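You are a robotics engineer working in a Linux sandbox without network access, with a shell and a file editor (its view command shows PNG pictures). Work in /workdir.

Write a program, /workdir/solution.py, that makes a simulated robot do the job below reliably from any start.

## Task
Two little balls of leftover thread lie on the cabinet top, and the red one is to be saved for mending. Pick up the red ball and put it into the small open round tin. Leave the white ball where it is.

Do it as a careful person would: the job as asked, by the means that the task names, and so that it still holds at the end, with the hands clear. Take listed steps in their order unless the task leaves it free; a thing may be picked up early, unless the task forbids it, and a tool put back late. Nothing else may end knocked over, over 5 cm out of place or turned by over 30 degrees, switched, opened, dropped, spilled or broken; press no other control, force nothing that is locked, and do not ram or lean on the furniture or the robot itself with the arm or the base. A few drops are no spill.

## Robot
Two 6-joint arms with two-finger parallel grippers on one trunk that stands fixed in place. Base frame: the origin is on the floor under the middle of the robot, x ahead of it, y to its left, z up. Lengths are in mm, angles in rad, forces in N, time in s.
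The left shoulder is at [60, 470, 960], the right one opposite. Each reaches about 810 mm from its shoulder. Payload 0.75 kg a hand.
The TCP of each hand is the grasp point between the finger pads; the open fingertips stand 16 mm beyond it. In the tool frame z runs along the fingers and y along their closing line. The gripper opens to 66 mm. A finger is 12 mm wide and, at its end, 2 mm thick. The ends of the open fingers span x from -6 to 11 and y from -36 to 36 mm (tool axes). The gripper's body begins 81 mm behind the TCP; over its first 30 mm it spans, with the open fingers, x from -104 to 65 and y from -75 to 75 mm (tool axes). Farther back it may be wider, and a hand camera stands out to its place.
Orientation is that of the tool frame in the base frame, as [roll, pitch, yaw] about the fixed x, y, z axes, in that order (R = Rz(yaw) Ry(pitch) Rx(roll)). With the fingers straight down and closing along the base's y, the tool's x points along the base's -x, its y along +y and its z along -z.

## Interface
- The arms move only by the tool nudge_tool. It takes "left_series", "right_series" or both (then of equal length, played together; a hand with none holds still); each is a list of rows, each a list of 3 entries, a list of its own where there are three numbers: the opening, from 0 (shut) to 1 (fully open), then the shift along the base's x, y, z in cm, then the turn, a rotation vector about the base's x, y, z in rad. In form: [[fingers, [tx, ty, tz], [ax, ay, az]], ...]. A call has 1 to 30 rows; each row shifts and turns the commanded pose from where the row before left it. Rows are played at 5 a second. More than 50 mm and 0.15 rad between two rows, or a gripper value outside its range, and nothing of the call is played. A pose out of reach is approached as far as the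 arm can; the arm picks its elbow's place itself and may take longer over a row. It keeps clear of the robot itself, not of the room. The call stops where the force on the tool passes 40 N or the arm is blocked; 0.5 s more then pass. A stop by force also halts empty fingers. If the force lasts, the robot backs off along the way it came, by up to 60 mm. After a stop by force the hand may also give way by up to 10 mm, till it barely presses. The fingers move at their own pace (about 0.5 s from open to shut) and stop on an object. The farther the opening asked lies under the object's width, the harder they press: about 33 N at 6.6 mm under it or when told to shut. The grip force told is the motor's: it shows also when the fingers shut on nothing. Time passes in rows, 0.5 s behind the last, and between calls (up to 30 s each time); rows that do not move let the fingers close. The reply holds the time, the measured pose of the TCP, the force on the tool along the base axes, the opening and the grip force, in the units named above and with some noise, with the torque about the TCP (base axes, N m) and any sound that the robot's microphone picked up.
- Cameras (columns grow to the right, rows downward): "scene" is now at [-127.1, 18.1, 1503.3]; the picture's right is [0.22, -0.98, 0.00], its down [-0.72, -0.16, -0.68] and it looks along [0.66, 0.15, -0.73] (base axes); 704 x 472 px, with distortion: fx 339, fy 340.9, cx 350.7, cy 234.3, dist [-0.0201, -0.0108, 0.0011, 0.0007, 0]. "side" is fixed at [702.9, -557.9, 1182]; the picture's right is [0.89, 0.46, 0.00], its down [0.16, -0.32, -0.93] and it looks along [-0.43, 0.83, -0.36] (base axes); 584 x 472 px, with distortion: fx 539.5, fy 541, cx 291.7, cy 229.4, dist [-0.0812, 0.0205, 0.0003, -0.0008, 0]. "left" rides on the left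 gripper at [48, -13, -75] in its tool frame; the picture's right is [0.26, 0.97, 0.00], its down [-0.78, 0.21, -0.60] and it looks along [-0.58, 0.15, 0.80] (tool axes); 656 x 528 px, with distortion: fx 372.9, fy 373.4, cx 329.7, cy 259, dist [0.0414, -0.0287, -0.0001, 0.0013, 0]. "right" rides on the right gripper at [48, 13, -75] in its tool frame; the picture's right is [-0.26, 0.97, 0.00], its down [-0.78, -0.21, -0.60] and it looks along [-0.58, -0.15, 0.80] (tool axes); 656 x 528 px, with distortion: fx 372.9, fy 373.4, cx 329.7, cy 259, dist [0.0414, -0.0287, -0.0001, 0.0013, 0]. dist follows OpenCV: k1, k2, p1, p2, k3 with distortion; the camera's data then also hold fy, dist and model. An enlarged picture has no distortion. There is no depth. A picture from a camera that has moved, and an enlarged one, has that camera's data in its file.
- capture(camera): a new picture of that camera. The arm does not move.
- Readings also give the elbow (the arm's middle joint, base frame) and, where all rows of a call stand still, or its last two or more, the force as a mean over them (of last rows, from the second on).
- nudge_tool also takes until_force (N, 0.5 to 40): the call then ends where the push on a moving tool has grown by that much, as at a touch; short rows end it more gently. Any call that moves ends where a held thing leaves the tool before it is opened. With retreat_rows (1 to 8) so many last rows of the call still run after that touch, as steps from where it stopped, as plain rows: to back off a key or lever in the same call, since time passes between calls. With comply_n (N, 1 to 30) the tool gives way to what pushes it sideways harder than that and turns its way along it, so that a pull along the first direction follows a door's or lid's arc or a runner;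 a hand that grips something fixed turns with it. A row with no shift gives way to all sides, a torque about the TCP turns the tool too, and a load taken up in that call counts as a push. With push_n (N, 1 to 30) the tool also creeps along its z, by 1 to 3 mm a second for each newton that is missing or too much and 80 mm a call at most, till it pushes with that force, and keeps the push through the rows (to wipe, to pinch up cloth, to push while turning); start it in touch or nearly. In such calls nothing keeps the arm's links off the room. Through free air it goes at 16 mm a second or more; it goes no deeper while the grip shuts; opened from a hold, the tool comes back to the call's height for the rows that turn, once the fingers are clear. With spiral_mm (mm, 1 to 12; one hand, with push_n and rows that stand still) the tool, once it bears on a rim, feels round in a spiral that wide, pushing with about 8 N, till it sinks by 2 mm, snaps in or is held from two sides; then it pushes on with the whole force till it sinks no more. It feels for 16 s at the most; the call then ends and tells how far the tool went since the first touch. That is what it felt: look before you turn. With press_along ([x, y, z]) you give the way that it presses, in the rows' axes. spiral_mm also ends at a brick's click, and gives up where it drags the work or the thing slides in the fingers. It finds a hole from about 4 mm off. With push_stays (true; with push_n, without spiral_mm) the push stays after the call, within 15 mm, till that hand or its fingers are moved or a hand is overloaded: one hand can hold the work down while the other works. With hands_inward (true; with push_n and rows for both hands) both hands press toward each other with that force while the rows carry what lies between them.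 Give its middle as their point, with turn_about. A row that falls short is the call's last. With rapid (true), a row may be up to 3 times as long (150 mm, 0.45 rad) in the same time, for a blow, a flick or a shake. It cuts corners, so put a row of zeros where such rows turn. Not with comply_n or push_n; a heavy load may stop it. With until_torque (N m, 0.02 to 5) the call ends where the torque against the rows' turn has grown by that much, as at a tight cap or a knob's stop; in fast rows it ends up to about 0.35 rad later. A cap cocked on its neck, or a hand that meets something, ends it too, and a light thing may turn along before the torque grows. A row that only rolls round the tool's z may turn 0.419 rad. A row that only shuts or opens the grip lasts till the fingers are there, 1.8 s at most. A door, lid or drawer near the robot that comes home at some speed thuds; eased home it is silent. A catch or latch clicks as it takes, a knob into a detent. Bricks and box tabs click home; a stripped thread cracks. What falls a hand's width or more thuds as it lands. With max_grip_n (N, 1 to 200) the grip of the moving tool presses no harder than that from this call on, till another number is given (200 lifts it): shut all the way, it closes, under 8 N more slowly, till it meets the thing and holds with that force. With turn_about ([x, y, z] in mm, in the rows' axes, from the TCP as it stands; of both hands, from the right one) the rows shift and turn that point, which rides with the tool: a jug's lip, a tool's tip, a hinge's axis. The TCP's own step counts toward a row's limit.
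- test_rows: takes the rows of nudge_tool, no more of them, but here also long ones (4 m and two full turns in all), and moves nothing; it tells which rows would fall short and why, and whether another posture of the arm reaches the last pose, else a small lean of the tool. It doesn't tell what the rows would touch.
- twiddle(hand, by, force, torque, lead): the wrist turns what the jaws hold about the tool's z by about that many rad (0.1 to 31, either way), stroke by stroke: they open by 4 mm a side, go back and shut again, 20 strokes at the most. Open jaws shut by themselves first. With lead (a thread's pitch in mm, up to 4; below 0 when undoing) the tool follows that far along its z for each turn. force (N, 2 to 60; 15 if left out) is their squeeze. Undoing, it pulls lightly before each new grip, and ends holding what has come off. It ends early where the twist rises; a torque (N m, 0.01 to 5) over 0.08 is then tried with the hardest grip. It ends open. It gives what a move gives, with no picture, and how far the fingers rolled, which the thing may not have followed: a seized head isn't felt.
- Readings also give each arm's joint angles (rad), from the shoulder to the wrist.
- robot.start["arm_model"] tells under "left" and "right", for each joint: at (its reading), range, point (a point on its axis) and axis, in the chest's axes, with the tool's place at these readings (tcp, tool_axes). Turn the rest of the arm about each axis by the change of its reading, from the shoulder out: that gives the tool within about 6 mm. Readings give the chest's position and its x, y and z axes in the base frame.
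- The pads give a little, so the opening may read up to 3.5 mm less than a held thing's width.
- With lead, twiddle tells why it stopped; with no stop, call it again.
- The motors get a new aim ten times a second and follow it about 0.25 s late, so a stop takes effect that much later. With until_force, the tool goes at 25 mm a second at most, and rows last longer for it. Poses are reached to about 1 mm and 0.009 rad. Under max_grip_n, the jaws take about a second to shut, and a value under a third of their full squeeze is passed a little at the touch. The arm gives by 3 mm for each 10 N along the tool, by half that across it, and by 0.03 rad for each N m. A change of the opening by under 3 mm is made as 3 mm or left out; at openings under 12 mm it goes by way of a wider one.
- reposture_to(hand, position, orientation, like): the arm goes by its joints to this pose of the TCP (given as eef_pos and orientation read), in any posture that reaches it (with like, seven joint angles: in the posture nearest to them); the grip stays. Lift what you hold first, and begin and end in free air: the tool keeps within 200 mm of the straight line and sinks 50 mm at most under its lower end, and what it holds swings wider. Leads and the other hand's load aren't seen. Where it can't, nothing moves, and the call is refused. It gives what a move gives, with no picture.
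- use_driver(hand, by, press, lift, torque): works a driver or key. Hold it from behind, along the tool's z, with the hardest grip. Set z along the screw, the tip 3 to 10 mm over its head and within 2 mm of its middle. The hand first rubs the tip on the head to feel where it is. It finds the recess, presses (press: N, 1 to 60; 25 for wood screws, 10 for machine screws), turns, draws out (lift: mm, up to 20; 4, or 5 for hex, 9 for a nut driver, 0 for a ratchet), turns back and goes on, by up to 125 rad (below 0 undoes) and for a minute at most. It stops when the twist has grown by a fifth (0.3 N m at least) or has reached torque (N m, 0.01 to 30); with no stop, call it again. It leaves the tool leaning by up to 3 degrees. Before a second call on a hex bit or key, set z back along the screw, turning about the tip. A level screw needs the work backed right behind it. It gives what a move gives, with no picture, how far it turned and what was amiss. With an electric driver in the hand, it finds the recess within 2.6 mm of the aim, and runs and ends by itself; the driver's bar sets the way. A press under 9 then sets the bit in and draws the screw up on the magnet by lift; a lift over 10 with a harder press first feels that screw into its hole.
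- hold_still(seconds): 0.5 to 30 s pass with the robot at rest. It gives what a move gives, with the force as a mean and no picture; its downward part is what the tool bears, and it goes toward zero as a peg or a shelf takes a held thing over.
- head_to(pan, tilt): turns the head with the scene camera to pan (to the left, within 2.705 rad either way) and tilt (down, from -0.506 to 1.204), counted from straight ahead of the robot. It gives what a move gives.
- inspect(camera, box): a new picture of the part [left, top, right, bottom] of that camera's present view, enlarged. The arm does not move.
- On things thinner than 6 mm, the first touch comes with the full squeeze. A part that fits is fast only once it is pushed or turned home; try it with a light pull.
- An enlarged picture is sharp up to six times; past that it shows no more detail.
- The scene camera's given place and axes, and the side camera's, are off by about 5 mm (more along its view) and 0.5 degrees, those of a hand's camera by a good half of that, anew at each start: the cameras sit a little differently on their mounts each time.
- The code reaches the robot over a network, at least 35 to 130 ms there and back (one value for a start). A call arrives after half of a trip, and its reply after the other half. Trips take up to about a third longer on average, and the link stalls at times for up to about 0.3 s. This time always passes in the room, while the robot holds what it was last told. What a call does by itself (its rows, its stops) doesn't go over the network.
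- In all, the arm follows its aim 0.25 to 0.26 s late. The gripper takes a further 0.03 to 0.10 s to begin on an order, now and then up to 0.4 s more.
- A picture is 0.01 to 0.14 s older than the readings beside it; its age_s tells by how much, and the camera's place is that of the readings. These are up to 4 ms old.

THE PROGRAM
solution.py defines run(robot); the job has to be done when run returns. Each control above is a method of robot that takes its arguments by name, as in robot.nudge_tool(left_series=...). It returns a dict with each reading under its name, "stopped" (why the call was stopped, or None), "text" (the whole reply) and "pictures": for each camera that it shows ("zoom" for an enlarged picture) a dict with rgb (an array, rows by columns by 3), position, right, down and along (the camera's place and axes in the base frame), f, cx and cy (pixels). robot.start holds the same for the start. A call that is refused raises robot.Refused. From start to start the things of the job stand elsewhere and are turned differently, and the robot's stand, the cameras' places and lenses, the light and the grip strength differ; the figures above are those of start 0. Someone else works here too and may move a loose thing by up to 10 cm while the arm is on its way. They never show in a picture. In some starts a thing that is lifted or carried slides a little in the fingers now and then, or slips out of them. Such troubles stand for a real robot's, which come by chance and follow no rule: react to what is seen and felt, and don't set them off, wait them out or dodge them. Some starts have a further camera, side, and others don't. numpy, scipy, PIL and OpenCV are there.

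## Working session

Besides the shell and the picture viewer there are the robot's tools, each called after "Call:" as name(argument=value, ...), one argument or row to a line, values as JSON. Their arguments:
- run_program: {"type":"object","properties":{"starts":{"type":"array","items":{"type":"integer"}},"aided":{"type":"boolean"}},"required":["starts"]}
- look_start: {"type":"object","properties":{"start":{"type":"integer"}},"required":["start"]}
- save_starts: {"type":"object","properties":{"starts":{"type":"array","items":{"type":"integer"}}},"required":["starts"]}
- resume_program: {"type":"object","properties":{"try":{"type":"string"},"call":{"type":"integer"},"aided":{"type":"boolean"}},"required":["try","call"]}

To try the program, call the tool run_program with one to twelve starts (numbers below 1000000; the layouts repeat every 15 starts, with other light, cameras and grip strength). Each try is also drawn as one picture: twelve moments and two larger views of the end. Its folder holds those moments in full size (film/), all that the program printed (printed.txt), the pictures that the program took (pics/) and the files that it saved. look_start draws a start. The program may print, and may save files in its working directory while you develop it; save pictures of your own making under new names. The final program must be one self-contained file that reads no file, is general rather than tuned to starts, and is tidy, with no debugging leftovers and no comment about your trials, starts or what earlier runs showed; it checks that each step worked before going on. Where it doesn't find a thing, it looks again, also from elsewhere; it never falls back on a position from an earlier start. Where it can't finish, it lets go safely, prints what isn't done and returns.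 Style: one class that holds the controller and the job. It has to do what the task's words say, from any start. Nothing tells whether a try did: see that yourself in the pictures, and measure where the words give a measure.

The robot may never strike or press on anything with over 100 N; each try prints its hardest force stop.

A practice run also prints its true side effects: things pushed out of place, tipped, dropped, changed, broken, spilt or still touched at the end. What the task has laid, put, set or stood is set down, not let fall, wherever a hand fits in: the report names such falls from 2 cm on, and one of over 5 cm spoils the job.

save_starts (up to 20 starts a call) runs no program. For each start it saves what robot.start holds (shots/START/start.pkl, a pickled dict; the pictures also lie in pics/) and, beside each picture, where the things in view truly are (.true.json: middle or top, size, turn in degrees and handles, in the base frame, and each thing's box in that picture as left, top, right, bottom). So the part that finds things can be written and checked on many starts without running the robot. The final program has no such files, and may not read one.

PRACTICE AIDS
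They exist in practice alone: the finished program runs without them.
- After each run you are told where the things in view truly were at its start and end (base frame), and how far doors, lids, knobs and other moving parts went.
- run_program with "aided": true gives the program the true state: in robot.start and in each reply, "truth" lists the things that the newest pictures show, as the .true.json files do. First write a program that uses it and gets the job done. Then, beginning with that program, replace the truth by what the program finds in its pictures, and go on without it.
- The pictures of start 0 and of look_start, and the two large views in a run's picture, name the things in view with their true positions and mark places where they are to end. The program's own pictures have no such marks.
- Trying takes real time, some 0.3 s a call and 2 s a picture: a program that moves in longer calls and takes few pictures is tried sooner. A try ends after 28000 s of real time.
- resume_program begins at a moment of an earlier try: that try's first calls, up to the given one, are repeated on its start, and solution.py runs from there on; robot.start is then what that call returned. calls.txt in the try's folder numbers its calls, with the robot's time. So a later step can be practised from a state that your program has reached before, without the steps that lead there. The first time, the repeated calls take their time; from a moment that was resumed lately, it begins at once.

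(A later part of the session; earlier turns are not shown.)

```bash
cd /workdir && cat -n dev/job.py | sed -n 380,745p
```

```text
   380	        return origin + slopes * (height - origin[2]), slopes
   381	
   382	    def misfit(self, view, thing, pixels):
   383	        """How far a sighting lies off the belief, in units of its noise, and the Jacobian of that."""
   384	        origin, _, pivot, carrier = self.camera_pose(view)
   385	        hits, slopes = self.cast(view, pixels, self.top + HEIGHTS[thing])
   386	        offsets = hits[:, :2] - self.spot(thing)
   387	        if thing == "tin":
   388	            radii = np.linalg.norm(offsets, axis=1)
   389	            ways, errors, noise = offsets / radii[:, None], radii - RIM_RADIUS, 0.9
   390	        else:
   391	            ways, errors, noise = np.eye(2), offsets[0], 0.4
   392	        slants = (ways * slopes[:, :2]).sum(1)
   393	        levers = np.c_[ways, -slants]
   394	        jacobian = np.zeros((len(errors), len(self.belief)))
   395	        jacobian[:, SLOTS[view["camera"]]] = np.c_[levers, np.cross(hits - pivot, levers)] @ carrier
   396	        jacobian[:, SLOTS["top"]] = slants
   397	        jacobian[:, SLOTS[thing]] = -ways
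   398	        noise += 0.002 * np.linalg.norm(hits[0] - origin)
   399	        return errors / noise, jacobian / noise
   400	
   401	    def learn(self, view, thing, seen, pixels, whole):
   402	        """Take a sighting into the belief (iterated Kalman step); one that won't fit means a moved thing."""
   403	        slot, before = SLOTS[thing], self.belief.copy()
   404	        for drift in (0.2, 200):
   405	            prior, doubt = before.copy(), self.doubt.copy()
   406	            doubt[slot, slot] += np.eye(2) * drift ** 2
   407	            self.belief = prior.copy()
   408	            self.belief[slot] = seen
   409	            for _ in range(6):
   410	                errors, jacobian = self.misfit(view, thing, pixels)
   411	                if not whole:
   412	                    errors, jacobian = errors / 10, jacobian / 10
   413	                surprise = errors + jacobian @ (prior - self.belief)
   414	                weights = np.linalg.inv(jacobian @ doubt @ jacobian.T + np.eye(len(errors)))
   415	                gain = doubt @ jacobian.T @ weights
   416	                self.belief = prior - gain @ surprise
   417	            if surprise @ weights @ surprise < 25:
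   418	                self.doubt = doubt - gain @ jacobian @ doubt
   419	                return True
   420	        self.belief = before
   421	        return False
   422	
   423	    def height_doubt(self, hand):
   424	        """How uncertain the height of the fingers over the top is."""
   425	        lever = np.zeros(len(self.belief))
   426	        lever[SLOTS[hand]] = self.forward(hand, self.joints(hand))[2][2]
   427	        lever[SLOTS["top"]] = -1
   428	        return np.sqrt(lever @ self.doubt @ lever)
   429	
   430	    # ---------------------------------------------------------------- planning
   431	
   432	    def goal(self, thing, tool, spot=None):
   433	        """Where the TCP goes to take the ball off the top or to let go of it in the tin."""
   434	        spot = self.spot(thing) if spot is None else spot
   435	        middle = np.r_[spot, self.top + HEIGHTS[thing]]
   436	        if thing == "tin":
   437	            lean = tool[..., 2] * [1, 1, 0]
   438	            depth = self.insertion - LEAN_LIFT * (lean ** 2).sum(-1, keepdims=True)
   439	            return middle + LEAN_SHIFT * lean + depth * (tool @ [FINGER_SKEW, 0, 1]) - tool @ TIP
   440	        depth = HEIGHTS["ball"] - GRASP_CLEARANCE - TIP_HALF_WIDTH * np.abs(tool[..., 2, :1])
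   441	        return middle - tool[..., 2] * depth / tool[..., 2, 2:] - tool @ TIP
   442	
   443	    @staticmethod
   444	    def distance_to(mask, points):
   445	        """The level distance of points from the marked cells of a map."""
   446	        distances = cv2.distanceTransform((~mask).astype(np.uint8), cv2.DIST_L2, 5)
   447	        cells = (points[..., :2] - MAP_CORNER).astype(int).clip(0, np.array(mask.shape[::-1]) - 1)
   448	        return distances[cells[..., 1], cells[..., 0]].clip(0, 1000)
   449	
   450	    def room(self, points, thing):
   451	        """The distance of points from all that the hand must not touch on its way to that thing."""
   452	        heights = points[..., 2] - self.top
   453	        gaps = [(self.distance_to(self.box, points), 0),
   454	                (points[..., 0] - PLATFORM_FRONT, points[..., 2] - PLATFORM_TOP)]
   455	        if thing == "ball":
   456	            gaps += [(self.distance_to(self.scraps, points), heights - BALL_HEIGHT),
   457	                     (np.linalg.norm(points[..., :2] - self.spot("tin"), axis=-1) - TIN_RADIUS,
   458	                      heights - TIN_HEIGHT)]
   459	        return np.min([np.hypot(np.maximum(out, 0), np.maximum(up, 0)) for out, up in gaps], 0)
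   460	
   461	    def free_spot(self):
   462	        """A clear spot of the top that both arms reach."""
   463	        spots = HANDOVER + np.mgrid[-50:51:10, -80:81:10].reshape(2, -1).T
   464	        room = self.room(np.c_[spots, np.full(len(spots), self.top)], "ball")
   465	        return spots[(room.clip(0, 90) - 0.1 * np.linalg.norm(spots - HANDOVER, axis=1)).argmax()]
   466	
   467	    def choose_tool(self, hand, thing, start, standoff, spot=None):
   468	        """The cost and the axes of the best tool pose for a thing, coming from the pose start."""
   469	        shoulder = self.arms[hand]["points"][1]
   470	        spot = self.spot(thing) if spot is None else spot
   471	        heading = np.arctan2(*(spot - shoulder[:2])[::-1])
   472	        swings, leans = (grid.ravel() for grid in
   473	                         np.meshgrid(np.linspace(-1.9, 1.9, 39), np.arange(-0.3, MAX_LEAN + 0.01, 0.05)))
   474	        tools = self.downward(heading + swings, leans)
   475	        goals = self.goal(thing, tools, spot)
   476	        turns = Rotation.from_matrix(tools @ start[1].T).as_rotvec()
   477	        path = [(start[0] + share * (goals - standoff * tools[..., 2] - start[0]),
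   478	                 Rotation.from_rotvec(share * turns).as_matrix() @ start[1]) for share in (0.25, 0.5, 0.75, 1)]
   479	        places, axes = map(np.array, zip(*path, (goals - standoff / 3 * tools[..., 2], tools), (goals, tools)))
   480	
   481	        spheres = places[:, :, None] + HAND_SPHERES[:, :3] @ axes.swapaxes(-1, -2)
   482	        over_top = np.where(HAND_SPHERES[:, 2] < -30, spheres[..., 2] - self.top, np.inf)
   483	        room = (np.minimum(self.room(spheres, thing), over_top) - HAND_SPHERES[:, 3]).min((0, 2))
   484	        wrists = places - WRIST_TO_TCP * axes[..., 2] - shoulder
   485	        stretch = np.linalg.norm(wrists, axis=-1)
   486	        elbows = wrists / 2 + [0, 0, 1] * np.sqrt(np.maximum(ARM_LENGTH ** 2 - stretch ** 2, 0))[..., None] / 2
   487	        forearms = (wrists - elbows) / np.linalg.norm(wrists - elbows, axis=-1, keepdims=True)
   488	        arm_room = self.distance_to(self.box, shoulder + wrists - np.multiply.outer([80, 160], forearms))
   489	        possible = ((stretch[:3].max(0) < ARM_LENGTH - 6) & (stretch[3:].max(0) < WRIST_REACH) & (room > -8)
   490	                    & ((forearms * axes[..., 2]).sum(-1).max(0) < np.cos(LEAST_WRIST_BEND))
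   491	                    & (np.linalg.norm(turns, axis=1) < 2.4))
   492	        costs = (5 * leans ** 2 + 0.1 * swings ** 2 + 0.05 * np.linalg.norm(turns, axis=1)
   493	                 + (np.maximum(25 - room, 0) / 12) ** 2 + (np.maximum(60 - arm_room.min((0, 1)), 0) / 25) ** 2)
   494	        if thing == "ball":
   495	            costs += 0.7 * np.cos(heading + swings - self.narrow_way) ** 2
   496	        costs[~possible] = np.inf
   497	        return costs.min(), tools[costs.argmin()]
   498	
   499	    def gate(self, hand):
   500	        """The pose from which an arm goes out over the top."""
   501	        return GATE * [1, SIDES[hand], 1], self.downward(-PARK_YAW * SIDES[hand])
   502	
   503	    def cost(self, hand, thing):
   504	        return self.choose_tool(hand, thing, self.gate(hand), LOOKOUT)[0]
   505	
   506	    # ---------------------------------------------------------------- moving
   507	
   508	    def play(self, hand, rows, **options):
   509	        for first in range(0, len(rows), 30):
   510	            self.readings = self.robot.nudge_tool(**{f"{hand}_series": rows[first:first + 30]}, **options)
   511	            stop = self.readings["stopped"]
   512	            if stop:
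   513	                self.trail[hand] = np.zeros(6)
   514	                if self.opening[hand] > 0 and "left the tool" in stop:
   515	                    return  # as it should, once the fingers are open
   516	                raise RuntimeError(f"the {hand} arm {stop}")
   517	
   518	    def follow(self, hand, aims):
   519	        """Lead the arm's aim through these joint angles."""
   520	        poses = [self.forward(hand, aim - self.belief[SLOTS[hand]])[:2] for aim in aims]
   521	        rows = []
   522	        for (first, first_tool), (second, second_tool) in zip(poses, poses[1:]):
   523	            shift, turn = second - first, self.turn_between(first_tool, second_tool)
   524	            parts = int(max(np.linalg.norm(shift) / 48, np.linalg.norm(turn) / 0.145)) + 1
   525	            rows += [[self.opening[hand], (shift / parts / 10).tolist(), (turn / parts).tolist()]] * parts
   526	        self.play(hand, rows + [[self.opening[hand], [0, 0, 0], [0, 0, 0]]])
   527	
   528	    def move(self, hand, place, tool, stride=30):
   529	        """Go straight to a pose. Each joint's aim leads it by its stiction."""
   530	        angles = self.joints(hand) + self.belief[SLOTS[hand]]
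   531	        start, start_tool, _ = self.forward(hand, angles)
   532	        turn = self.turn_between(start_tool, tool)
   533	        count = int(max(np.linalg.norm(place - start) / stride, np.linalg.norm(turn) / 0.11)) + 1
   534	        trail = self.trail[hand]
   535	        aims = [angles + trail]
   536	        for share in np.arange(1, count + 1) / count:
   537	            on_the_way = Rotation.from_rotvec(share * turn).as_matrix() @ start_tool
   538	            reached = self.inverse(hand, start + share * (place - start), on_the_way, angles)
   539	            trail = np.clip(trail + STICTION * (reached - angles) / 0.001, -STICTION, STICTION)
   540	            aims += [angles + trail, reached + trail] if len(aims) == 1 else [reached + trail]
   541	            angles = reached
   542	        self.trail[hand] = trail
   543	        self.follow(hand, aims)
   544	
   545	    def settle(self, hand, place, tool, tolerance):
   546	        """Come slowly along the fingers to a pose and rest there. Returns the distance that is left."""
   547	        self.move(hand, place - 8 * tool[:, 2], tool, stride=8)
   548	        for _ in range(3):
   549	            self.move(hand, place, tool, stride=4)
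   550	            if np.linalg.norm(self.pose(hand)[0] - place) < tolerance:
   551	                break
   552	        angles = self.joints(hand) + self.belief[SLOTS[hand]]
   553	        self.trail[hand] /= 2  # so that no joint is on the point of moving on
   554	        self.follow(hand, [angles + 2 * self.trail[hand], angles + self.trail[hand]])
   555	        return np.linalg.norm(self.pose(hand)[0] - place)
   556	
   557	    def set_fingers(self, hand, opening):
   558	        self.opening[hand] = float(min(opening, 1))
   559	        self.play(hand, [[self.opening[hand], [0, 0, 0], [0, 0, 0]]] * 4, max_grip_n=GRIP_FORCE)
   560	
   561	    def holds(self, hand):
   562	        return self.opening[hand] == 0 and self.gap(hand) > BALL_HEIGHT / 2
   563	
   564	    def back_out(self, hand, height):
   565	        """Draw back along the fingers till their tips are that high over the top."""
   566	        for _ in range(3):
   567	            place, tool = self.pose(hand)
   568	            rise = self.top + height - (place + tool @ TIP)[2]
   569	            if rise < 10:
   570	                return
   571	            self.move(hand, place + tool[:, 2] * rise / tool[2, 2], tool, stride=12)
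   572	        raise RuntimeError(f"the {hand} hand did not come up")
   573	
   574	    def park(self, hand):
   575	        """Take a hand off the top and out of the head camera's view. What it holds is set down first."""
   576	        parked, tool = PARK * [1, SIDES[hand], 1], self.gate(hand)[1]
   577	        if np.linalg.norm(self.pose(hand)[0] - parked) < 60:
   578	            return
   579	        if self.holds(hand):
   580	            self.set_down(hand)
   581	        self.back_out(hand, LOOKOUT)
   582	        self.opening[hand] = 1.0
   583	        aside = max(SIDES[hand] * self.pose(hand)[0][1], GATE[1])
   584	        self.move(hand, np.array([GATE[0], SIDES[hand] * aside, GATE[2]]), tool)
   585	        self.move(hand, parked, tool)
   586	
   587	    def go_out(self, hand):
   588	        self.move(hand, *self.gate(hand))
   589	        self.look(hand)
   590	
   591	    def hover(self, hand, thing, standoff, spot=None):
   592	        """Go to a pose that far back along the fingers from the goal. Returns the tool's axes."""
   593	        cost, tool = self.choose_tool(hand, thing, self.pose(hand), standoff, spot)
   594	        if np.isinf(cost):
   595	            raise RuntimeError(f"the {hand} hand has no free way to the {thing}")
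   596	        self.move(hand, self.goal(thing, tool, spot) - standoff * tool[:, 2], tool)
   597	        return tool
   598	
   599	    def line_up(self, hand, thing, stages):
   600	        """Come down on a thing by stages of (standoff, tolerance), with a look at each."""
   601	        stage, tool = 0, None
   602	        for _ in range(12):
   603	            (standoff, tolerance), aimed = stages[stage], self.spot(thing)
   604	            if stage < len(stages) - 1:
   605	                tool = self.hover(hand, thing, standoff)
   606	            else:
   607	                self.move(hand, self.goal(thing, tool) - standoff * tool[:, 2], tool, stride=10)
   608	            if thing == "tin" and not self.holds(hand):
   609	                raise RuntimeError("the ball has slipped out of the fingers")
   610	            if not self.sights(hand, thing):
   611	                self.back_out(hand, LOOKOUT)
   612	                if not self.sights(hand, thing):
   613	                    raise RuntimeError(f"the {thing} is not where it was")
   614	                stage = 0
   615	            elif np.linalg.norm(self.spot(thing) - aimed) > 25:
   616	                self.back_out(hand, CARRY_HEIGHT)
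   617	                stage = 0
   618	            elif np.linalg.norm(((self.goal(thing, tool) - self.pose(hand)[0]) @ tool)[:2]) < tolerance:
   619	                stage += 1
   620	                if stage == len(stages):
   621	                    return tool
   622	        raise RuntimeError(f"the {hand} hand did not get in line with the {thing}")
   623	
   624	    # ---------------------------------------------------------------- the job
   625	
   626	    def survey(self):
   627	        """Look over the top with the arms aside, then from other places if a thing doesn't show."""
   628	        for hand in SIDES:
   629	            self.park(hand)
   630	        self.found = set()
   631	        for pan in (0, 0.3, -0.3):
   632	            self.readings = self.robot.head_to(pan=pan, tilt=HEAD_TILT)
   633	            self.map_box(self.look("scene"))
   634	            if self.found == set(HEIGHTS):
   635	                return
   636	        for hand in SIDES:
   637	            self.go_out(hand)
   638	            self.park(hand)
   639	            if self.found == set(HEIGHTS):
   640	                return
   641	
   642	    def check_tin(self, hand):
   643	        """Look into the tin from above, which also calibrates the arm. True if the red ball lies in it."""
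   644	        for _ in range(3):
   645	            aimed = self.spot("tin")
   646	            self.hover(hand, "tin", LOOKOUT)
   647	            view = self.look(hand)
   648	            if "tin" not in view["found"]:
   649	                break
   650	            if np.linalg.norm(self.spot("tin") - aimed) < 25:
   651	                return self.red_in_tin(view)
   652	        raise RuntimeError("the tin is not where it was")
   653	
   654	    def pick_up(self, hand):
   655	        tool = self.line_up(hand, "ball", ((LOOKOUT, 25), (65, 10), (28, 5)))
   656	        self.opening[hand] = 0.75
   657	        lower = min(self.height_doubt(hand), GRASP_CLEARANCE)
   658	        if self.settle(hand, self.goal("ball", tool) - [0, 0, lower], tool, 2) > 7:
   659	            raise RuntimeError("the fingers did not get down round the ball")
   660	        self.set_fingers(hand, 0)
   661	        if self.gap(hand) > 2 * BALL_RADIUS:  # stalled short of the ball: ease the tips off the top
   662	            self.move(hand, self.pose(hand)[0] + [0, 0, 2], tool)
   663	            self.set_fingers(hand, 0)
   664	        if not self.holds(hand):
   665	            raise RuntimeError("the fingers shut on nothing")
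   666	        self.back_out(hand, CARRY_HEIGHT)
   667	        if not (self.holds(hand) and self.red_in_fingers(self.photograph(hand))):
   668	            raise RuntimeError("the red ball did not come up with the fingers")
   669	
   670	    def put_in_tin(self, hand):
   671	        self.insertion = np.interp(self.gap(hand) + RELEASE, FITTING_GAPS, FITTING_DEPTHS)
   672	        tool = self.line_up(hand, "tin", ((self.insertion + 36, 8), (self.insertion + 12, 5)))
   673	        if self.settle(hand, self.goal("tin", tool), tool, 2.5) > 9:
   674	            raise RuntimeError("the fingers did not get into the tin")
   675	        wide = self.gap(hand) + RELEASE
   676	        for _ in range(3):
   677	            self.set_fingers(hand, wide / FULL_GAP)
   678	            parted = self.gap(hand) > wide - 1.5
   679	            self.set_fingers(hand, (self.gap(hand) - 3.5) / FULL_GAP)  # off the wall, or the tin may come along
   680	            if parted:
   681	                break
   682	            self.move(hand, self.pose(hand)[0] - 4 * tool[:, 2], tool)
   683	        self.back_out(hand, CARRY_HEIGHT)
   684	        if self.red_in_fingers(self.photograph(hand)):
   685	            self.set_fingers(hand, 0)
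   686	            raise RuntimeError("the ball did not leave the fingers")
   687	        self.opening[hand] = 1.0
   688	        self.back_out(hand, LOOKOUT)
   689	
   690	    def set_down(self, hand):
   691	        """Lay the held ball on the top, where either arm can take it up again."""
   692	        self.back_out(hand, CARRY_HEIGHT)
   693	        self.hover(hand, "ball", CARRY_HEIGHT, self.free_spot())
   694	        self.sights(hand, "tin")
   695	        spot = self.free_spot()
   696	        tool = self.hover(hand, "ball", CARRY_HEIGHT, spot)
   697	        if self.holds(hand):
   698	            self.settle(hand, self.goal("ball", tool, spot) + [0, 0, 2], tool, 3)
   699	            self.set_fingers(hand, 0.75)
   700	
   701	    def attempt(self):
   702	        """One go at the job, from empty hands. True once the red ball is seen lying in the tin."""
   703	        self.survey()
   704	        if "tin" not in self.found:
   705	            raise RuntimeError("the tin was not found")
   706	        costs = {hand: (self.cost(hand, "tin"), self.cost(hand, "ball") if "ball" in self.found else 0)
   707	                 for hand in SIDES}
   708	        hand = min(SIDES, key=lambda side: costs[side][0] + min(
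   709	            costs[side][1], min(cost[1] for cost in costs.values()) + HANDOVER_COST, 100))
   710	        self.go_out(hand)
   711	        if self.check_tin(hand):
   712	            return True
   713	        if "ball" not in self.found:
   714	            raise RuntimeError("the red ball was not found")
   715	        helper, = set(SIDES) - {hand}
   716	        if self.cost(hand, "ball") > self.cost(helper, "ball") + HANDOVER_COST:
   717	            self.park(hand)
   718	            self.go_out(helper)
   719	            self.pick_up(helper)
   720	            self.set_down(helper)
   721	            return False
   722	        self.pick_up(hand)
   723	        self.put_in_tin(hand)
   724	        return self.check_tin(hand)
   725	
   726	    def safely(self, step, *arguments):
   727	        try:
   728	            return step(*arguments)
   729	        except (RuntimeError, self.robot.Refused) as trouble:
   730	            print(f"Setback: {trouble}.")
   731	            return False
   732	
   733	    def run(self):
   734	        done = any(self.safely(self.attempt) for _ in range(ROUNDS))
   735	        for hand in SIDES:
   736	            self.safely(self.park, hand)
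   737	        print("Done: the red ball lies in the tin." if done else "Not done: the red ball is not in the tin.")
   738	
   739	
   740	def run(robot):
   741	    ThreadSaver(robot).run()
```

```bash
cd /workdir && ls dev && cat dev/mk.sh dev/mki.sh dev/ed.py dev/sum.py && ls runs | tail -30
```

```text
a1.py
a10.py
a2.py
a3.py
a4.py
a5.py
a6.py
a7.py
a8.py
a9.py
base.py
calrun.py
cam.py
camt.pkl
ed.py
fing.py
inject.py
job.py
job_v010.py
kin.py
m1.png
m2.png
manh.py
mk.sh
mki.sh
montage.py
replay.py
show.py
sum.py
t1.py
t2.py
t3.py
t4.py
t5.py
t6.py
t7.py
t8.py
t9.py
tail.py
tinfit.py
cat /workdir/dev/job.py /workdir/dev/tail.py > /workdir/solution.py
cd /workdir; cat dev/job.py dev/tail.py > solution.py; python3 - "$1" <<'P'
import sys
s=open('/workdir/dev/inject.py').read().replace("exec(open('/workdir/dev/plan.txt').read()) if False else None\n","").replace('#PLAN','PLAN='+sys.argv[1])
open('/workdir/solution.py','a').write(s)
P
python3 -m py_compile solution.py
def edit(*pairs,path='/workdir/dev/job.py'):
    s=open(path).read()
    for a,b in zip(pairs[::2],pairs[1::2]):
        if s.count(a)!=1: print('FAILED',s.count(a),a[:80]); continue
        s=s.replace(a,b)
    open(path,'w').write(s)
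import sys,glob,re
for d in sorted(glob.glob(f'/workdir/runs/{sys.argv[1]}_*'),key=lambda d:int(d.split('start')[-1])):
    L=open(d+'/log.txt').read().split('\n'); o=[]
    for i,l in enumerate(L):
        w=l.split()
        if 'fingers' in w[1:2]: 
            m=[x for x in L[:i] if ' move ' in x][-1]; y=re.search(r'yaw (\S+) lean (\S+)',m).groups()
            if w[3]=='0': o.append(f'| grip {w[2][0]} y{y[0]} l{y[1]} gap {w[5]} h {w[-1]}')
            elif 'fingers' not in L[i-1]: o.append(f'rel l{y[1]} {w[3]}/{w[5]} h {w[-1]}')
        if 'MOVED' in l: o.append(f'M{w[1][3:]}{w[3][0]}')
        if 'REJ' in l: o.append(f'REJ{w[1][3:]}{w[3][0]}')
        if 'SETBACK' in l: o.append('!!'+l[:90])
        if 'red share' in l: o.append('r'+w[-1])
    print(d.split('/')[-1],*o)
011_start555551
011_start58008
011_start700003
011_start864209
011_start99991
011_start999983
012_start211
012_start212
012_start213
012_start214
012_start215
012_start216
012_start217
012_start218
012_start220
012_start221
012_start222
012_start224
013_start300
013_start301
013_start302
013_start303
013_start304
013_start305
013_start306
013_start307
013_start308
013_start311
013_start312
013_start313
```

```bash
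cd /workdir && cat dev/tail.py && cat dev/inject.py && cat runs/013_start305/log.txt | head -80
```

```text
# ---- development logging
import pickle
np.set_printoptions(precision=1,suppress=True,linewidth=200)
class Dbg(ThreadSaver):
    def __init__(s,robot):
        s.L=[]; s.V=[]; super().__init__(robot)
    def say(s,*a): s.L.append(f"{s.readings['time']:6.1f} "+' '.join(str(x) for x in a))
    def make_view(s,p,c):
        s.V.append((c,p,{k:v for k,v in s.readings.items() if k!='pictures'},s.belief.copy(),dict(s.camera_shift))); return super().make_view(p,c)
    def learn(s,v,th,seen,px,whole):
        b=s.spot(th); d=s.doubt[SLOTS[th],SLOTS[th]].trace(); ok=super().learn(v,th,seen,px,whole); c=v['camera']; s.chi=(2*(np.linalg.norm(s.spot(th)-b)>max(2.5,2*d**.5)),np.linalg.norm(s.spot(th)-b))
        s.say(f'   see#{len(s.V)-1}',c,th,len(px),'w' if whole else 'p','step %.1f'%s.chi[1],'MOVED' if s.chi[0]>1 else '','' if ok else 'REJ',s.spot(th),'top %.1f'%s.top,'hd %.1f'%s.height_doubt(c) if c!='scene' else '','nw %.0f'%(np.degrees(s.narrow_way)%180) if th=='ball' else ''); return ok
    def move(s,h,P,R,**k):
        p0=s.pose(h)[0]
        try: super().move(h,P,R,**k)
        finally:
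            p,r=s.pose(h); s.say('move',h[0],P,'yaw %.0f lean %.0f'%(np.degrees(np.arctan2(-R[0,1],R[1,1])),np.degrees(np.arcsin(-R[2,0]))),'d %.0f'%np.linalg.norm(P-p0),'err',p-P,'rot %.0f'%(np.linalg.norm(s.turn_between(r,R))*1000),'gap',s.gap(h),'F',s.readings[h+'_wrist_force'])
    def settle(s,h,P,R,t):
        m=super().settle(h,P,R,t); s.say('settled',s.pose(h)[0]-P); return m
    def set_fingers(s,h,o):
        super().set_fingers(h,o); s.say('fingers',h,round(o*66,1),'gap',s.gap(h),'force',s.readings[h+'_gripper_force'],'tip h %.1f'%((s.pose(h)[0]+s.pose(h)[1]@TIP)[2]-s.top))
    def red_in_fingers(s,v):
        c,r=s.to_pixels(v,v['origin'],v['axes'],TIP).astype(int); s.say('red share %.2f'%s.is_red(v['rgb'][r:r+40,c-25:c+25]).mean()); return super().red_in_fingers(v)
    def safely(s,f,*a):
        try: return f(*a)
        except (RuntimeError,s.robot.Refused) as t: s.say('SETBACK',t); print('SETBACK',s.readings['time'],t); return False
def run(robot):
    j=Dbg(robot)
    try: j.run()
    finally:
        open('log.txt','w').write('\n'.join(j.L)+'\n'); pickle.dump((j.V,robot.start['arm_model'],j.belief,j.box,j.scraps),open('views.pkl','wb'))
        pass

# ---- fault injection for practice only
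class Inj(Dbg):
    PLAN={}
    def __init__(s,robot):
        super().__init__(robot); s.rng=np.random.default_rng(int(abs(robot.start['left_eef_pos'][0]*10)))
        s.mode=None; s.blind=None; s.nblind=0; s.slip=False
    def survey(s):
        super().survey()
        if s.mode is None:
            k=min(s.PLAN,key=lambda k:np.linalg.norm(s.spot('tin')-k[:2])+np.linalg.norm(s.spot('ball')-k[2:])); s.mode=s.PLAN[k]; s.say('SETBACK(inject)',s.mode); print('mode',s.mode)
    def corrupt(s,th,d,n):
        for _ in range(200):
            a=s.rng.uniform(0,6.28); q=s.spot(th)+d*np.array([np.cos(a),np.sin(a)])
            other='tin' if th=='ball' else 'ball'
            if q[0]>270 and np.linalg.norm(q-s.spot(other))>70 and s.distance_to(s.box,q)>70 and s.distance_to(s.scraps,q)>45 and min(np.hypot(q[0]-60,q[1]-470*k) for k in (1,-1))<650 and s.choose_tool(s.hand,th,s.gate(s.hand),LOOKOUT,q)[0]<3: break
        s.say('inject',th,q-s.spot(th)); s.belief[SLOTS[th]]=q; s.blind=th; s.nblind=n; s.mode=('none',)
    lost=0
    def sights(s,h,th):
        if s.lost>0 and th=='tin': s.lost-=1; return False
        if s.blind==th and s.nblind>0: s.nblind-=1; return True
        return super().sights(h,th)
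    def pick_up(s,h):
        s.hand=h
        if s.mode[0]=='ball': s.corrupt(*s.mode)
        try: super().pick_up(h)
        finally: s.nblind=0
    def put_in_tin(s,h):
        s.hand=h
        if s.mode[0]=='tin': s.corrupt(*s.mode)
        if s.mode[0]=='lost': s.lost=s.mode[1]; s.mode=('none',)
        if s.mode[0]=='slip':
            p,t=s.pose(h); q=s.spot('tin'); u=(p[:2]-q)/np.linalg.norm(p[:2]-q); a=s.mode[2]; u=np.array([[np.cos(a),-np.sin(a)],[np.sin(a),np.cos(a)]])@u
            q=q+u*s.mode[1]; t=s.hover(h,'ball',CARRY_HEIGHT,q); s.mode=('none',)
            z=[[0,0,0],[0,0,0]]
            s.readings=s.robot.nudge_tool(**{h+'_series':[[.5]+z]*3+[[0]+z]*6})
        try: super().put_in_tin(h)
        finally: s.nblind=0
    def cost(s,h,th):
        if s.mode and s.mode[0]=='only' and th=='tin' and h!=s.mode[1]: return np.inf
        return super().cost(h,th)
L={0:(565,150,562,-55),1:(427,229,426,54),2:(505,-151,427,-112),3:(247,57,300,-155),4:(416,-60,329,-99),5:(432,-71,426,-166),6:(349,-24,248,-11),7:(405,235,539,108),8:(363,103,297,-128),10:(387,-86,279,-126),11:(528,-13,622,-150),12:(472,166,425,11),13:(616,100,512,3),14:(479,-149,314,-111)}
exec(open('/workdir/dev/plan.txt').read()) if False else None
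#PLAN
Inj.PLAN={L[k]:v for k,v in PLAN.items()}
Dbg=Inj
   2.4 move l [ 245  100 1040] yaw -40 lean -0 d 64 err [-1.   0.3  2.5] rot 16 gap 66.1 F [9.4, -17.4, 7.0]
   4.9 move l [ 230  330 1080] yaw -40 lean -0 d 233 err [-0.4  1.2  6. ] rot 16 gap 66.1 F [8.1, -8.8, 5.6]
   7.3 move r [ 245.  -273.2 1040. ] yaw 40 lean -0 d 104 err [-1.7 -1.6  2.9] rot 12 gap 66.1 F [9.9, 9.6, 6.4]
   9.0 move r [ 230 -330 1080] yaw 40 lean -0 d 68 err [0.2 0.1 1. ] rot 11 gap 66.1 F [1.5, 2.0, -8.7]
  10.1    see#1 scene tin 48 w step 439.2   [433.5 -70.6] top 780.7  
  10.1    see#1 scene ball 1 w step 459.3   [ 428.4 -165.6] top 780.7  nw 3
  10.1 SETBACK(inject) ('tin', 30, 1)
  13.2 move r [ 245 -100 1040] yaw 40 lean -0 d 234 err [  1.7   0.9 -11.8] rot 30 gap 66.1 F [-7.6, -16.8, -7.7]
  13.2    see#2 right tin 46 w step 5.7   [433.4 -64.8] top 776.0 hd 6.2 
  16.1 move r [434.1 -64.2 924. ] yaw 42 lean -0 d 216 err [-3.3 -2.1 -4.2] rot 16 gap 66.1 F [-20.3, -22.6, -4.7]
  16.1    see#3 right tin 48 w step 7.2   [431.8 -71.9] top 773.8 hd 1.2 
  16.1    see#3 right ball 1 p step 0.6   [ 427.1 -167.1] top 773.7 hd 1.2 nw 3
  19.1 move r [ 427.3 -163.9  903.7] yaw 85 lean -0 d 101 err [1.1 0.5 4. ] rot 29 gap 66.1 F [15.6, 11.7, -1.7]
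  19.1    see#4 right tin 46 w step 0.3   [432.3 -71.7] top 773.3 hd 0.6 
  19.1    see#4 right ball 1 w step 2.0   [ 425.2 -166.4] top 773.5 hd 0.6 nw 2
  20.7 move r [ 425.5 -163.1  858.5] yaw 86 lean -0 d 49 err [-2.7 -0.6 -0.9] rot 5 gap 66.1 F [4.9, 3.5, 6.9]
  20.7    see#5 right tin 43 w step 0.2   [431.5 -70.8] top 773.8 hd 0.6 
  20.7    see#5 right ball 1 w step 0.6   [ 425.  -165.8] top 773.6 hd 0.6 nw 4
  22.8 move r [ 425.3 -162.5  821.6] yaw 86 lean -0 d 36 err [-1.  -1.2 -0.2] rot 6 gap 66.1 F [3.7, 4.3, 5.6]
  22.8    see#6 right tin 40 w step 0.2   [431.5 -70.5] top 773.6 hd 0.5 
  22.8    see#6 right ball 1 w step 0.2   [ 425.1 -165.6] top 773.2 hd 0.5 nw 3
  24.6 move r [ 425.3 -162.3  800.7] yaw 86 lean -0 d 20 err [ 0.4 -0.8  0.4] rot 6 gap 49.9 F [2.3, 1.3, 5.2]
  26.1 move r [ 425.3 -162.3  792.7] yaw 86 lean -0 d 8 err [-1.2  0.6 -0.2] rot 8 gap 49.9 F [3.0, 2.8, 5.6]
  27.1 settled [-0.9  0.3 -0.1]
  30.5 fingers right 0 gap 21.2 force 4.2 tip h 3.3
  32.7 move r [ 424.8 -161.9  859.2] yaw 86 lean 0 d 67 err [2.1 1.8 0.9] rot 1 gap 21.2 F [-1.4, -1.8, -9.3]
  32.7 red share 0.98
  32.7 inject tin [-30.   -0.5]
  34.6 move r [402.  -70.1 865.2] yaw 61 lean -0 d 94 err [ 0.4 -0.5 -3.5] rot 12 gap 21.2 F [-15.5, -18.9, -0.4]
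  36.1 move r [402.  -70.1 841.2] yaw 61 lean -0 d 20 err [ 0.2 -1.2 -0.3] rot 4 gap 21.2 F [3.4, 5.3, 5.9]
  36.1    see#8 right tin 21 p step 0.2   [401.6 -70.8] top 772.6 hd 0.3 
  37.9 move r [402.1 -70.  818.8] yaw 61 lean -0 d 22 err [ 0.7  0.2 10. ] rot 12 gap 21.2 F [6.5, 7.0, 16.6]
  39.8 move r [402.1 -70.  810.8] yaw 61 lean -0 d 18 err [ 2.8  2.5 17.5] rot 31 gap 21.2 F [-4.1, -5.0, 29.1]
  41.3 move r [402.1 -70.  810.8] yaw 61 lean -0 d 18 err [ 3.3  3.  18.1] rot 35 gap 21.2 F [-3.0, -4.0, 2.2]
  41.3 SETBACK the right arm stopped in row 5 (right hand): the force on the tool passed its limit at 40 N (the readings are from after the stop); the commanded pose is now the measured one
  42.8 move r [404.7 -67.7 858.7] yaw 60 lean 2 d 30 err [ 0.3  0.3 -4.2] rot 2 gap 21.2 F [-3.2, -2.8, -9.7]
  44.6 move r [397.6  36.9 862.6] yaw 80 lean 11 d 105 err [-0.3 -0.9 -3.7] rot 9 gap 21.2 F [-17.5, -25.7, -1.7]
  44.6    see#11 scene tin 46 w step 33.4 MOVED  [434.8 -66.5] top 772.7  
  46.4 move r [378.7  35.2 863.1] yaw 75 lean 6 d 19 err [0.3 0.1 0.9] rot 3 gap 21.2 F [-18.2, -29.4, -3.2]
  48.9 move r [380.3  41.1 803.4] yaw 75 lean 6 d 61 err [-0.3 -0.7  0.3] rot 7 gap 21.2 F [0.5, 0.2, 4.8]
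  50.6 move r [380.5  41.9 795.5] yaw 75 lean 6 d 8 err [ 0.1 -1.  -1.2] rot 5 gap 21.2 F [-9.2, -17.0, 1.6]
  51.5 settled [ 0.3 -1.1 -1. ]
  53.1 fingers right 49.5 gap 49.0 force 0.0 tip h 5.6
  55.8 move r [377.6  31.6 898.9] yaw 75 lean 5 d 105 err [ 2.9  3.3 -1.9] rot 6 gap 49.0 F [-0.5, 0.3, -9.3]
  58.4 move r [ 245 -100 1040] yaw 40 lean -0 d 239 err [ 0.4  3.1 12.9] rot 21 gap 66.1 F [9.6, 17.3, 5.3]
  60.9 move r [ 230 -330 1080] yaw 40 lean -0 d 235 err [-0.8 -0.5  8. ] rot 22 gap 66.1 F [8.1, 8.4, 5.4]
  62.0    see#13 scene tin 47 w step 0.3   [434.6 -66.2] top 772.8  
  62.0    see#13 scene ball 1 w step 206.1 MOVED  [380.6  36.3] top 772.8  nw 167
  65.0 move r [ 245 -100 1040] yaw 40 lean -0 d 236 err [  0.9   0.1 -11.7] rot 28 gap 66.1 F [-7.0, -16.4, -7.8]
  65.0    see#14 right tin 47 w step 0.1   [434.6 -66.3] top 772.4 hd 0.8 
  65.0    see#14 right ball 1 w step 1.6   [380.3  37.7] top 772.0 hd 0.8 nw 170
  67.8 move r [434.8 -65.3 920.2] yaw 41 lean -0 d 220 err [-1.7 -1.5 -6. ] rot 16 gap 66.1 F [-21.3, -21.7, -5.9]
  67.8    see#15 right tin 48 w step 0.5   [434.4 -65.5] top 771.7 hd 0.3 
  67.8    see#15 right ball 1 w step 0.2   [380.5  38.2] top 771.7 hd 0.3 nw 167
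  70.4 move r [376.5  23.6 901.5] yaw 75 lean 9 d 107 err [ 0.5 -2.  -1.2] rot 15 gap 66.1 F [-15.6, -23.6, -2.7]
  70.4    see#16 right ball 1 w step 0.2   [380.3  38. ] top 771.5 hd 0.3 nw 168
  72.0 move r [379.2  33.7 857. ] yaw 75 lean 6 d 45 err [-1.4 -0.7 -0.8] rot 4 gap 66.1 F [-17.8, -29.5, -1.7]
  72.0    see#17 right ball 1 w step 0.2   [380.2  37.9] top 771.6 hd 0.4 nw 169
  74.0 move r [380.   37.1 820.3] yaw 75 lean 6 d 36 err [-0.  -0.4  1. ] rot 5 gap 66.1 F [-1.0, -1.7, 4.8]
  74.0    see#18 right ball 1 w step 0.1   [380.1  37.8] top 771.5 hd 0.4 nw 168
  75.9 move r [380.5  38.9 799.8] yaw 75 lean 6 d 21 err [-0.3 -0.2 -1.1] rot 5 gap 48.7 F [-17.4, -28.3, 1.8]
  77.2 move r [380.7  39.7 791.9] yaw 75 lean 6 d 7 err [-0.6 -0.5  1.2] rot 2 gap 48.7 F [-15.4, -24.8, 3.3]
  78.2 settled [-0.5 -0.2  0.5]
  81.3 fingers right 0 gap 21.2 force 3.5 tip h 4.6
  83.5 move r [378.4  33.2 857.8] yaw 75 lean 6 d 66 err [ 2.6  2.2 -0.7] rot 3 gap 21.2 F [3.0, 6.1, -6.8]
  83.5 red share 0.95
  85.3 move r [435.2 -65.2 863.5] yaw 59 lean -0 d 114 err [-1.1  1.6  2.3] rot 7 gap 21.2 F [19.3, 21.4, -2.9]
  85.3    see#20 right tin 32 w step 0.2   [434.6 -66.2] top 771.9 hd 0.2 
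  87.0 move r [435.1 -65.3 839.9] yaw 59 lean -0 d 26 err [-1.3 -1.8  0.5] rot 6 gap 21.2 F [4.2, 4.5, 5.5]
  87.0    see#21 right tin 29 w step 0.1   [434.6 -66.1] top 771.5 hd 0.2 
  88.7 move r [435.1 -65.3 817.7] yaw 59 lean -0 d 22 err [-0.7 -1.3  0.5] rot 3 gap 21.2 F [4.3, 4.9, 5.7]
  90.3 move r [435.1 -65.3 809.7] yaw 59 lean -0 d 9 err [-0.  -0.2 -0.7] rot 4 gap 21.2 F [-16.3, -17.8, 2.8]
  91.2 settled [1.2 1.4 1.4]
  92.6 fingers right 27.2 gap 27.0 force 0.0 tip h 23.6
  94.0 fingers right 23.5 gap 23.2 force 0.1 tip h 23.6
  95.7 move r [436.2 -64.1 857.6] yaw 59 lean 0 d 46 err [ 0.7  0.3 -2.1] rot 5 gap 23.2 F [-2.5, -3.4, -9.6]
  95.7 red share 0.00
  97.7 move r [436.9 -63.8 897.5] yaw 59 lean -0 d 42 err [ 0.7  0.7 -0.5] rot 2 gap 65.8 F [-2.5, -1.3, -9.3]
  98.9 move r [435.1 -65.3 919.7] yaw 59 lean -0 d 23 err [0.1 1.6 1.2] rot 5 gap 65.8 F [-2.0, -2.9, -9.6]
  98.9    see#23 right tin 48 w step 0.2   [434.4 -66. ] top 771.5 hd 0.2 
```

```bash
cd /workdir && cat runs/013_start302/log.txt | head -90; cat dev/replay.py; cat dev/t9.py
```

```text
   2.4 move l [ 245  100 1040] yaw -40 lean -0 d 146 err [0.3 0.3 5.9] rot 12 gap 66.0 F [9.4, -16.6, 6.0]
   5.0 move l [ 230  330 1080] yaw -40 lean -0 d 233 err [-1.2  0.9  5.4] rot 19 gap 66.0 F [7.5, -7.1, 3.7]
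   7.4 move r [ 245.  -200.8 1040. ] yaw 40 lean -0 d 90 err [-1.5 -1.4  0.9] rot 13 gap 66.0 F [9.0, 12.3, 5.2]
   9.4 move r [ 230 -330 1080] yaw 40 lean -0 d 134 err [-0.9 -0.2  0.9] rot 10 gap 66.0 F [8.8, 9.9, 4.8]
  10.6    see#1 scene tin 48 w step 526.4   [ 504.3 -151. ] top 775.3  
  10.6    see#1 scene ball 1 w step 441.3   [ 427.3 -110.5] top 775.4  nw 4
  10.6 SETBACK(inject) ('lost', 2)
  13.8 move r [ 245 -100 1040] yaw 40 lean -0 d 234 err [ 3.3  2.1 -9.3] rot 25 gap 66.0 F [-7.3, -14.7, -7.1]
  13.8    see#2 right ball 1 w step 2.4   [ 424.9 -110.1] top 772.9 hd 14.7 nw 1
  17.2 move r [ 502.7 -150.   920.9] yaw 42 lean -0 d 280 err [-3.2 -3.  -1.9] rot 24 gap 66.0 F [-21.4, -14.3, -3.1]
  17.2    see#3 right tin 48 w step 5.2   [ 507.2 -150.6] top 772.1 hd 1.5 
  17.2    see#3 right ball 1 p step 0.5   [ 428.9 -109.9] top 772.0 hd 1.5 nw 1
  20.9 move r [ 426.1 -100.9  901.9] yaw 107 lean -3 d 89 err [-0.5 -0.8 -1.2] rot 29 gap 66.0 F [15.5, 15.0, -2.4]
  20.9    see#4 right tin 22 w step 4.5   [ 503.5 -154.1] top 768.1 hd 1.4 
  20.9    see#4 right ball 1 w step 1.0   [ 424.9 -114.2] top 767.2 hd 1.4 nw 3
  22.6 move r [ 422.8 -107.4  852.2] yaw 107 lean -3 d 45 err [-1.9 -1.5  1.3] rot 4 gap 66.0 F [1.0, 1.0, 4.9]
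  22.6    see#5 right tin 18 p step 0.0   [ 503.3 -153.9] top 767.2 hd 1.3 
  22.6    see#5 right ball 1 w step 0.2   [ 424.8 -114.4] top 767.2 hd 1.3 nw 3
  24.8 move r [ 423.2 -109.3  815.3] yaw 107 lean -3 d 38 err [-1.  -0.8 -0.3] rot 6 gap 66.0 F [2.0, 3.0, 4.5]
  24.8    see#6 right ball 1 w step 0.1   [ 424.7 -114.5] top 767.2 hd 1.3 nw 4
  26.7 move r [ 423.5 -110.3  794. ] yaw 107 lean -3 d 21 err [0.2 0.4 0.7] rot 3 gap 50.0 F [2.3, 2.3, 4.8]
  28.3 move r [ 423.6 -110.7  786. ] yaw 107 lean -3 d 9 err [-0.1 -0.  -0.7] rot 3 gap 50.2 F [1.2, 1.5, 6.7]
  29.3 settled [-0.6 -0.2 -0.7]
  32.6 fingers right 0 gap 19.1 force 3.9 tip h 2.6
  34.8 move r [ 422.9 -107.7  853. ] yaw 108 lean -3 d 67 err [ 1.2  1.4 -1.8] rot 3 gap 17.8 F [0.2, -0.3, -8.2]
  34.8 red share 1.00
  38.0 move r [ 503.9 -153.4  859.2] yaw 47 lean -0 d 93 err [-0.5  0.   0.6] rot 32 gap 17.8 F [-19.8, -14.1, -1.2]
  39.5 move r [ 503.3 -152.4  893.1] yaw 47 lean -1 d 33 err [ 1.9  0.6 -2.2] rot 4 gap 17.8 F [-0.3, 1.0, -8.8]
  39.5 SETBACK the tin is not where it was
  42.0 move r [400.   -0.8 857.5] yaw 89 lean 3 d 187 err [-0.8 -1.1  1.5] rot 13 gap 17.8 F [-17.6, -22.1, -1.6]
  42.0    see#10 scene tin 48 w step 0.2   [ 503.1 -154. ] top 767.5  
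  43.7 move r [400.   -0.8 857.8] yaw 89 lean 3 d 2 err [1.8 1.4 1. ] rot 9 gap 17.8 F [-3.2, -4.1, 3.8]
  46.3 move r [400.1   2.3 797.9] yaw 89 lean 3 d 61 err [-3.  -4.2 -2.4] rot 5 gap 17.8 F [1.9, 3.7, 5.8]
  47.6 move r [400.1   2.7 789.9] yaw 89 lean 3 d 8 err [-0.1  0.6  1.3] rot 7 gap 17.8 F [-13.3, -20.8, 2.7]
  48.6 settled [0.9 1.9 1.2]
  50.2 fingers right 49.5 gap 49.8 force 0.1 tip h 7.5
  53.0 move r [400.5  -0.8 893.6] yaw 89 lean 3 d 103 err [ 1.5  2.4 -3. ] rot 8 gap 49.8 F [2.1, 4.4, -6.5]
  55.6 move r [ 245 -100 1040] yaw 40 lean -0 d 239 err [ 3.1  5.2 13.1] rot 33 gap 65.8 F [8.3, 16.6, 4.4]
  58.2 move r [ 230 -330 1080] yaw 40 lean -0 d 237 err [-1.9 -3.5  4.8] rot 22 gap 65.8 F [8.1, 8.8, 4.9]
  59.3    see#12 scene tin 48 w step 0.2   [ 503.  -153.8] top 767.8  
  59.3    see#12 scene ball 1 w step 118.9 MOVED  [402.5   2.8] top 767.8  nw 161
  62.4 move r [ 245 -100 1040] yaw 40 lean -0 d 238 err [ 0.7 -1.5 -7.1] rot 18 gap 65.8 F [-7.2, -14.5, -6.7]
  62.4    see#13 right ball 1 w step 2.0   [402.9   0.8] top 768.2 hd 2.4 nw 166
  65.8 move r [ 505.6 -154.2  916.2] yaw 41 lean -0 d 288 err [-1.  -0.1 -6.1] rot 24 gap 65.8 F [-22.2, -15.2, -3.5]
  65.8    see#14 right tin 48 w step 0.5   [ 505.  -155.3] top 768.2 hd 0.9 
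  68.7 move r [400.4  -1.  898.5] yaw 25 lean 3 d 186 err [-2.   0.6  0.5] rot 25 gap 65.8 F [-18.1, -25.6, -4.2]
  68.7    see#15 right ball 1 w step 1.0   [403.3   1.1] top 768.5 hd 0.9 nw 162
  71.4 move r [403.1   0.6 853.8] yaw 65 lean 3 d 46 err [-0.3 -0.3 -1.8] rot 23 gap 65.8 F [1.9, 3.0, 5.5]
  71.4    see#16 right ball 1 w step 0.2   [403.3   1.4] top 768.1 hd 0.9 nw 162
  73.4 move r [403.8   2.5 816.4] yaw 65 lean 3 d 35 err [-0.2 -3.6 -5.4] rot 6 gap 65.8 F [5.7, 6.8, 4.4]
  73.4    see#17 right ball 1 w step 0.1   [403.3   1.3] top 768.0 hd 0.9 nw 162
  75.3 move r [404.2   3.4 795.5] yaw 65 lean 3 d 16 err [1.2 1.8 4.6] rot 6 gap 50.8 F [-13.4, -19.2, 3.3]
  77.1 move r [404.4   3.7 787.5] yaw 65 lean 3 d 13 err [-1.8 -0.6  0.4] rot 4 gap 50.8 F [2.3, 4.3, 4.7]
  78.1 settled [-2.1 -0.8  1.3]
  81.0 fingers right 0 gap 21.6 force 5.5 tip h 6.9
  83.2 move r [401.2   0.9 854.1] yaw 66 lean 3 d 63 err [ 0.7  1.7 -5.7] rot 9 gap 20.9 F [0.7, 0.5, -8.9]
  83.2 red share 0.90
  85.9 move r [ 505.7 -153.7  860. ] yaw 47 lean -0 d 188 err [1.3 1.1 1.8] rot 7 gap 20.9 F [22.5, 15.8, -3.8]
  85.9    see#19 right tin 30 w step 0.1   [ 505.1 -154.5] top 768.6 hd 0.7 
  87.7 move r [ 505.8 -153.8  836.6] yaw 47 lean -0 d 26 err [-1.2 -1.8  1.6] rot 5 gap 20.9 F [2.7, 2.1, 4.8]
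  87.7    see#20 right tin 27 w step 0.0   [ 505.1 -154.5] top 768.8 hd 0.6 
  89.5 move r [ 505.8 -153.8  814.8] yaw 47 lean -0 d 24 err [-0.5 -1.  -0.6] rot 4 gap 20.9 F [-8.3, -7.0, 3.4]
  90.8 move r [ 505.8 -153.8  806.8] yaw 47 lean -0 d 8 err [-2.2 -1.2 -0. ] rot 9 gap 20.9 F [-3.3, -2.1, 4.0]
  92.0 move r [ 505.8 -153.8  806.8] yaw 47 lean -0 d 3 err [2.5 3.7 1.9] rot 15 gap 20.9 F [-19.7, -13.2, 1.0]
  93.6 move r [ 505.8 -153.8  806.8] yaw 47 lean -0 d 5 err [-1.7 -4.  -2.9] rot 18 gap 20.9 F [20.0, 14.1, -5.6]
  94.6 settled [-2.3 -4.1 -2. ]
  96.2 fingers right 26.9 gap 26.3 force 0.1 tip h 21.2
  97.8 fingers right 22.8 gap 23.3 force 0.1 tip h 21.2
  99.8 move r [ 504.3 -157.1  854.7] yaw 47 lean -1 d 49 err [ 3.1  2.3 -2.1] rot 10 gap 23.3 F [1.4, 0.4, -8.2]
  99.8 red share 0.00
 101.8 move r [ 507.7 -154.5  894.7] yaw 47 lean -0 d 42 err [0.9 0.9 0.4] rot 3 gap 66.0 F [1.1, 0.0, -8.5]
 103.0 move r [ 505.8 -153.8  916.8] yaw 47 lean -0 d 22 err [1.6 2.7 0.8] rot 2 gap 66.0 F [1.4, 1.4, -8.7]
 103.0    see#22 right tin 48 w step 5.0   [ 503.4 -159.2] top 768.8 hd 0.5 
 103.0    see#22 right ball 1 w step 189.1 MOVED  [ 501.1 -160.5] top 768.8 hd 0.5 nw 135
 106.4 move r [ 245.  -151.1 1040. ] yaw 40 lean -0 d 289 err [ 0.  -0.3 11.5] rot 14 gap 66.0 F [9.4, 13.6, 3.5]
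 108.8 move r [ 230 -330 1080] yaw 40 lean -0 d 181 err [-0.7 -2.   4.3] rot 12 gap 66.0 F [7.8, 8.7, 5.5]
import sys,pickle,importlib; sys.path.insert(0,'/workdir/dev')
import numpy as np, cv2, job
np.set_printoptions(precision=2,suppress=True,linewidth=200)
class R: 
    class Refused(Exception): pass
def load(run):
    V,model,bel,box,scr=pickle.load(open(f'/workdir/runs/{run}/views.pkl','rb'))
    r=R(); r.start=dict(V[0][2]); r.start['arm_model']=model
    j=job.ThreadSaver(r); j.box=box
    return j,V
def view(j,V,i):
    c,p,rd,b,cs=V[i]; j.readings=rd; j.belief=b.copy(); j.camera_shift=dict(cs)
    return j.make_view(p,c)
from replay import *
import glob
for f in ['/workdir/shots/301/start.pkl']+sorted(glob.glob('/workdir/shots/*/start.pkl'),key=lambda s:int(s.split('/')[-2])):
    st=pickle.load(open(f,'rb')); r=R(); r.start=st
    j=job.ThreadSaver(r); o=[]
    for h in job.SIDES:
        p,t=j.pose(h); w=p-200*t[:,2]-j.arms[h]['points'][1]
        o+= [h[0],p.round(0),np.array(st[h+'_joint angles']),'wr %.0f'%np.linalg.norm(w),'tilt %.0f'%np.degrees(np.arccos(-t[2,2]))]
    print(f.split('/')[-2],*o)
st=pickle.load(open('/workdir/shots/301/start.pkl','rb')); print(st['arm_model']['right'])
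```

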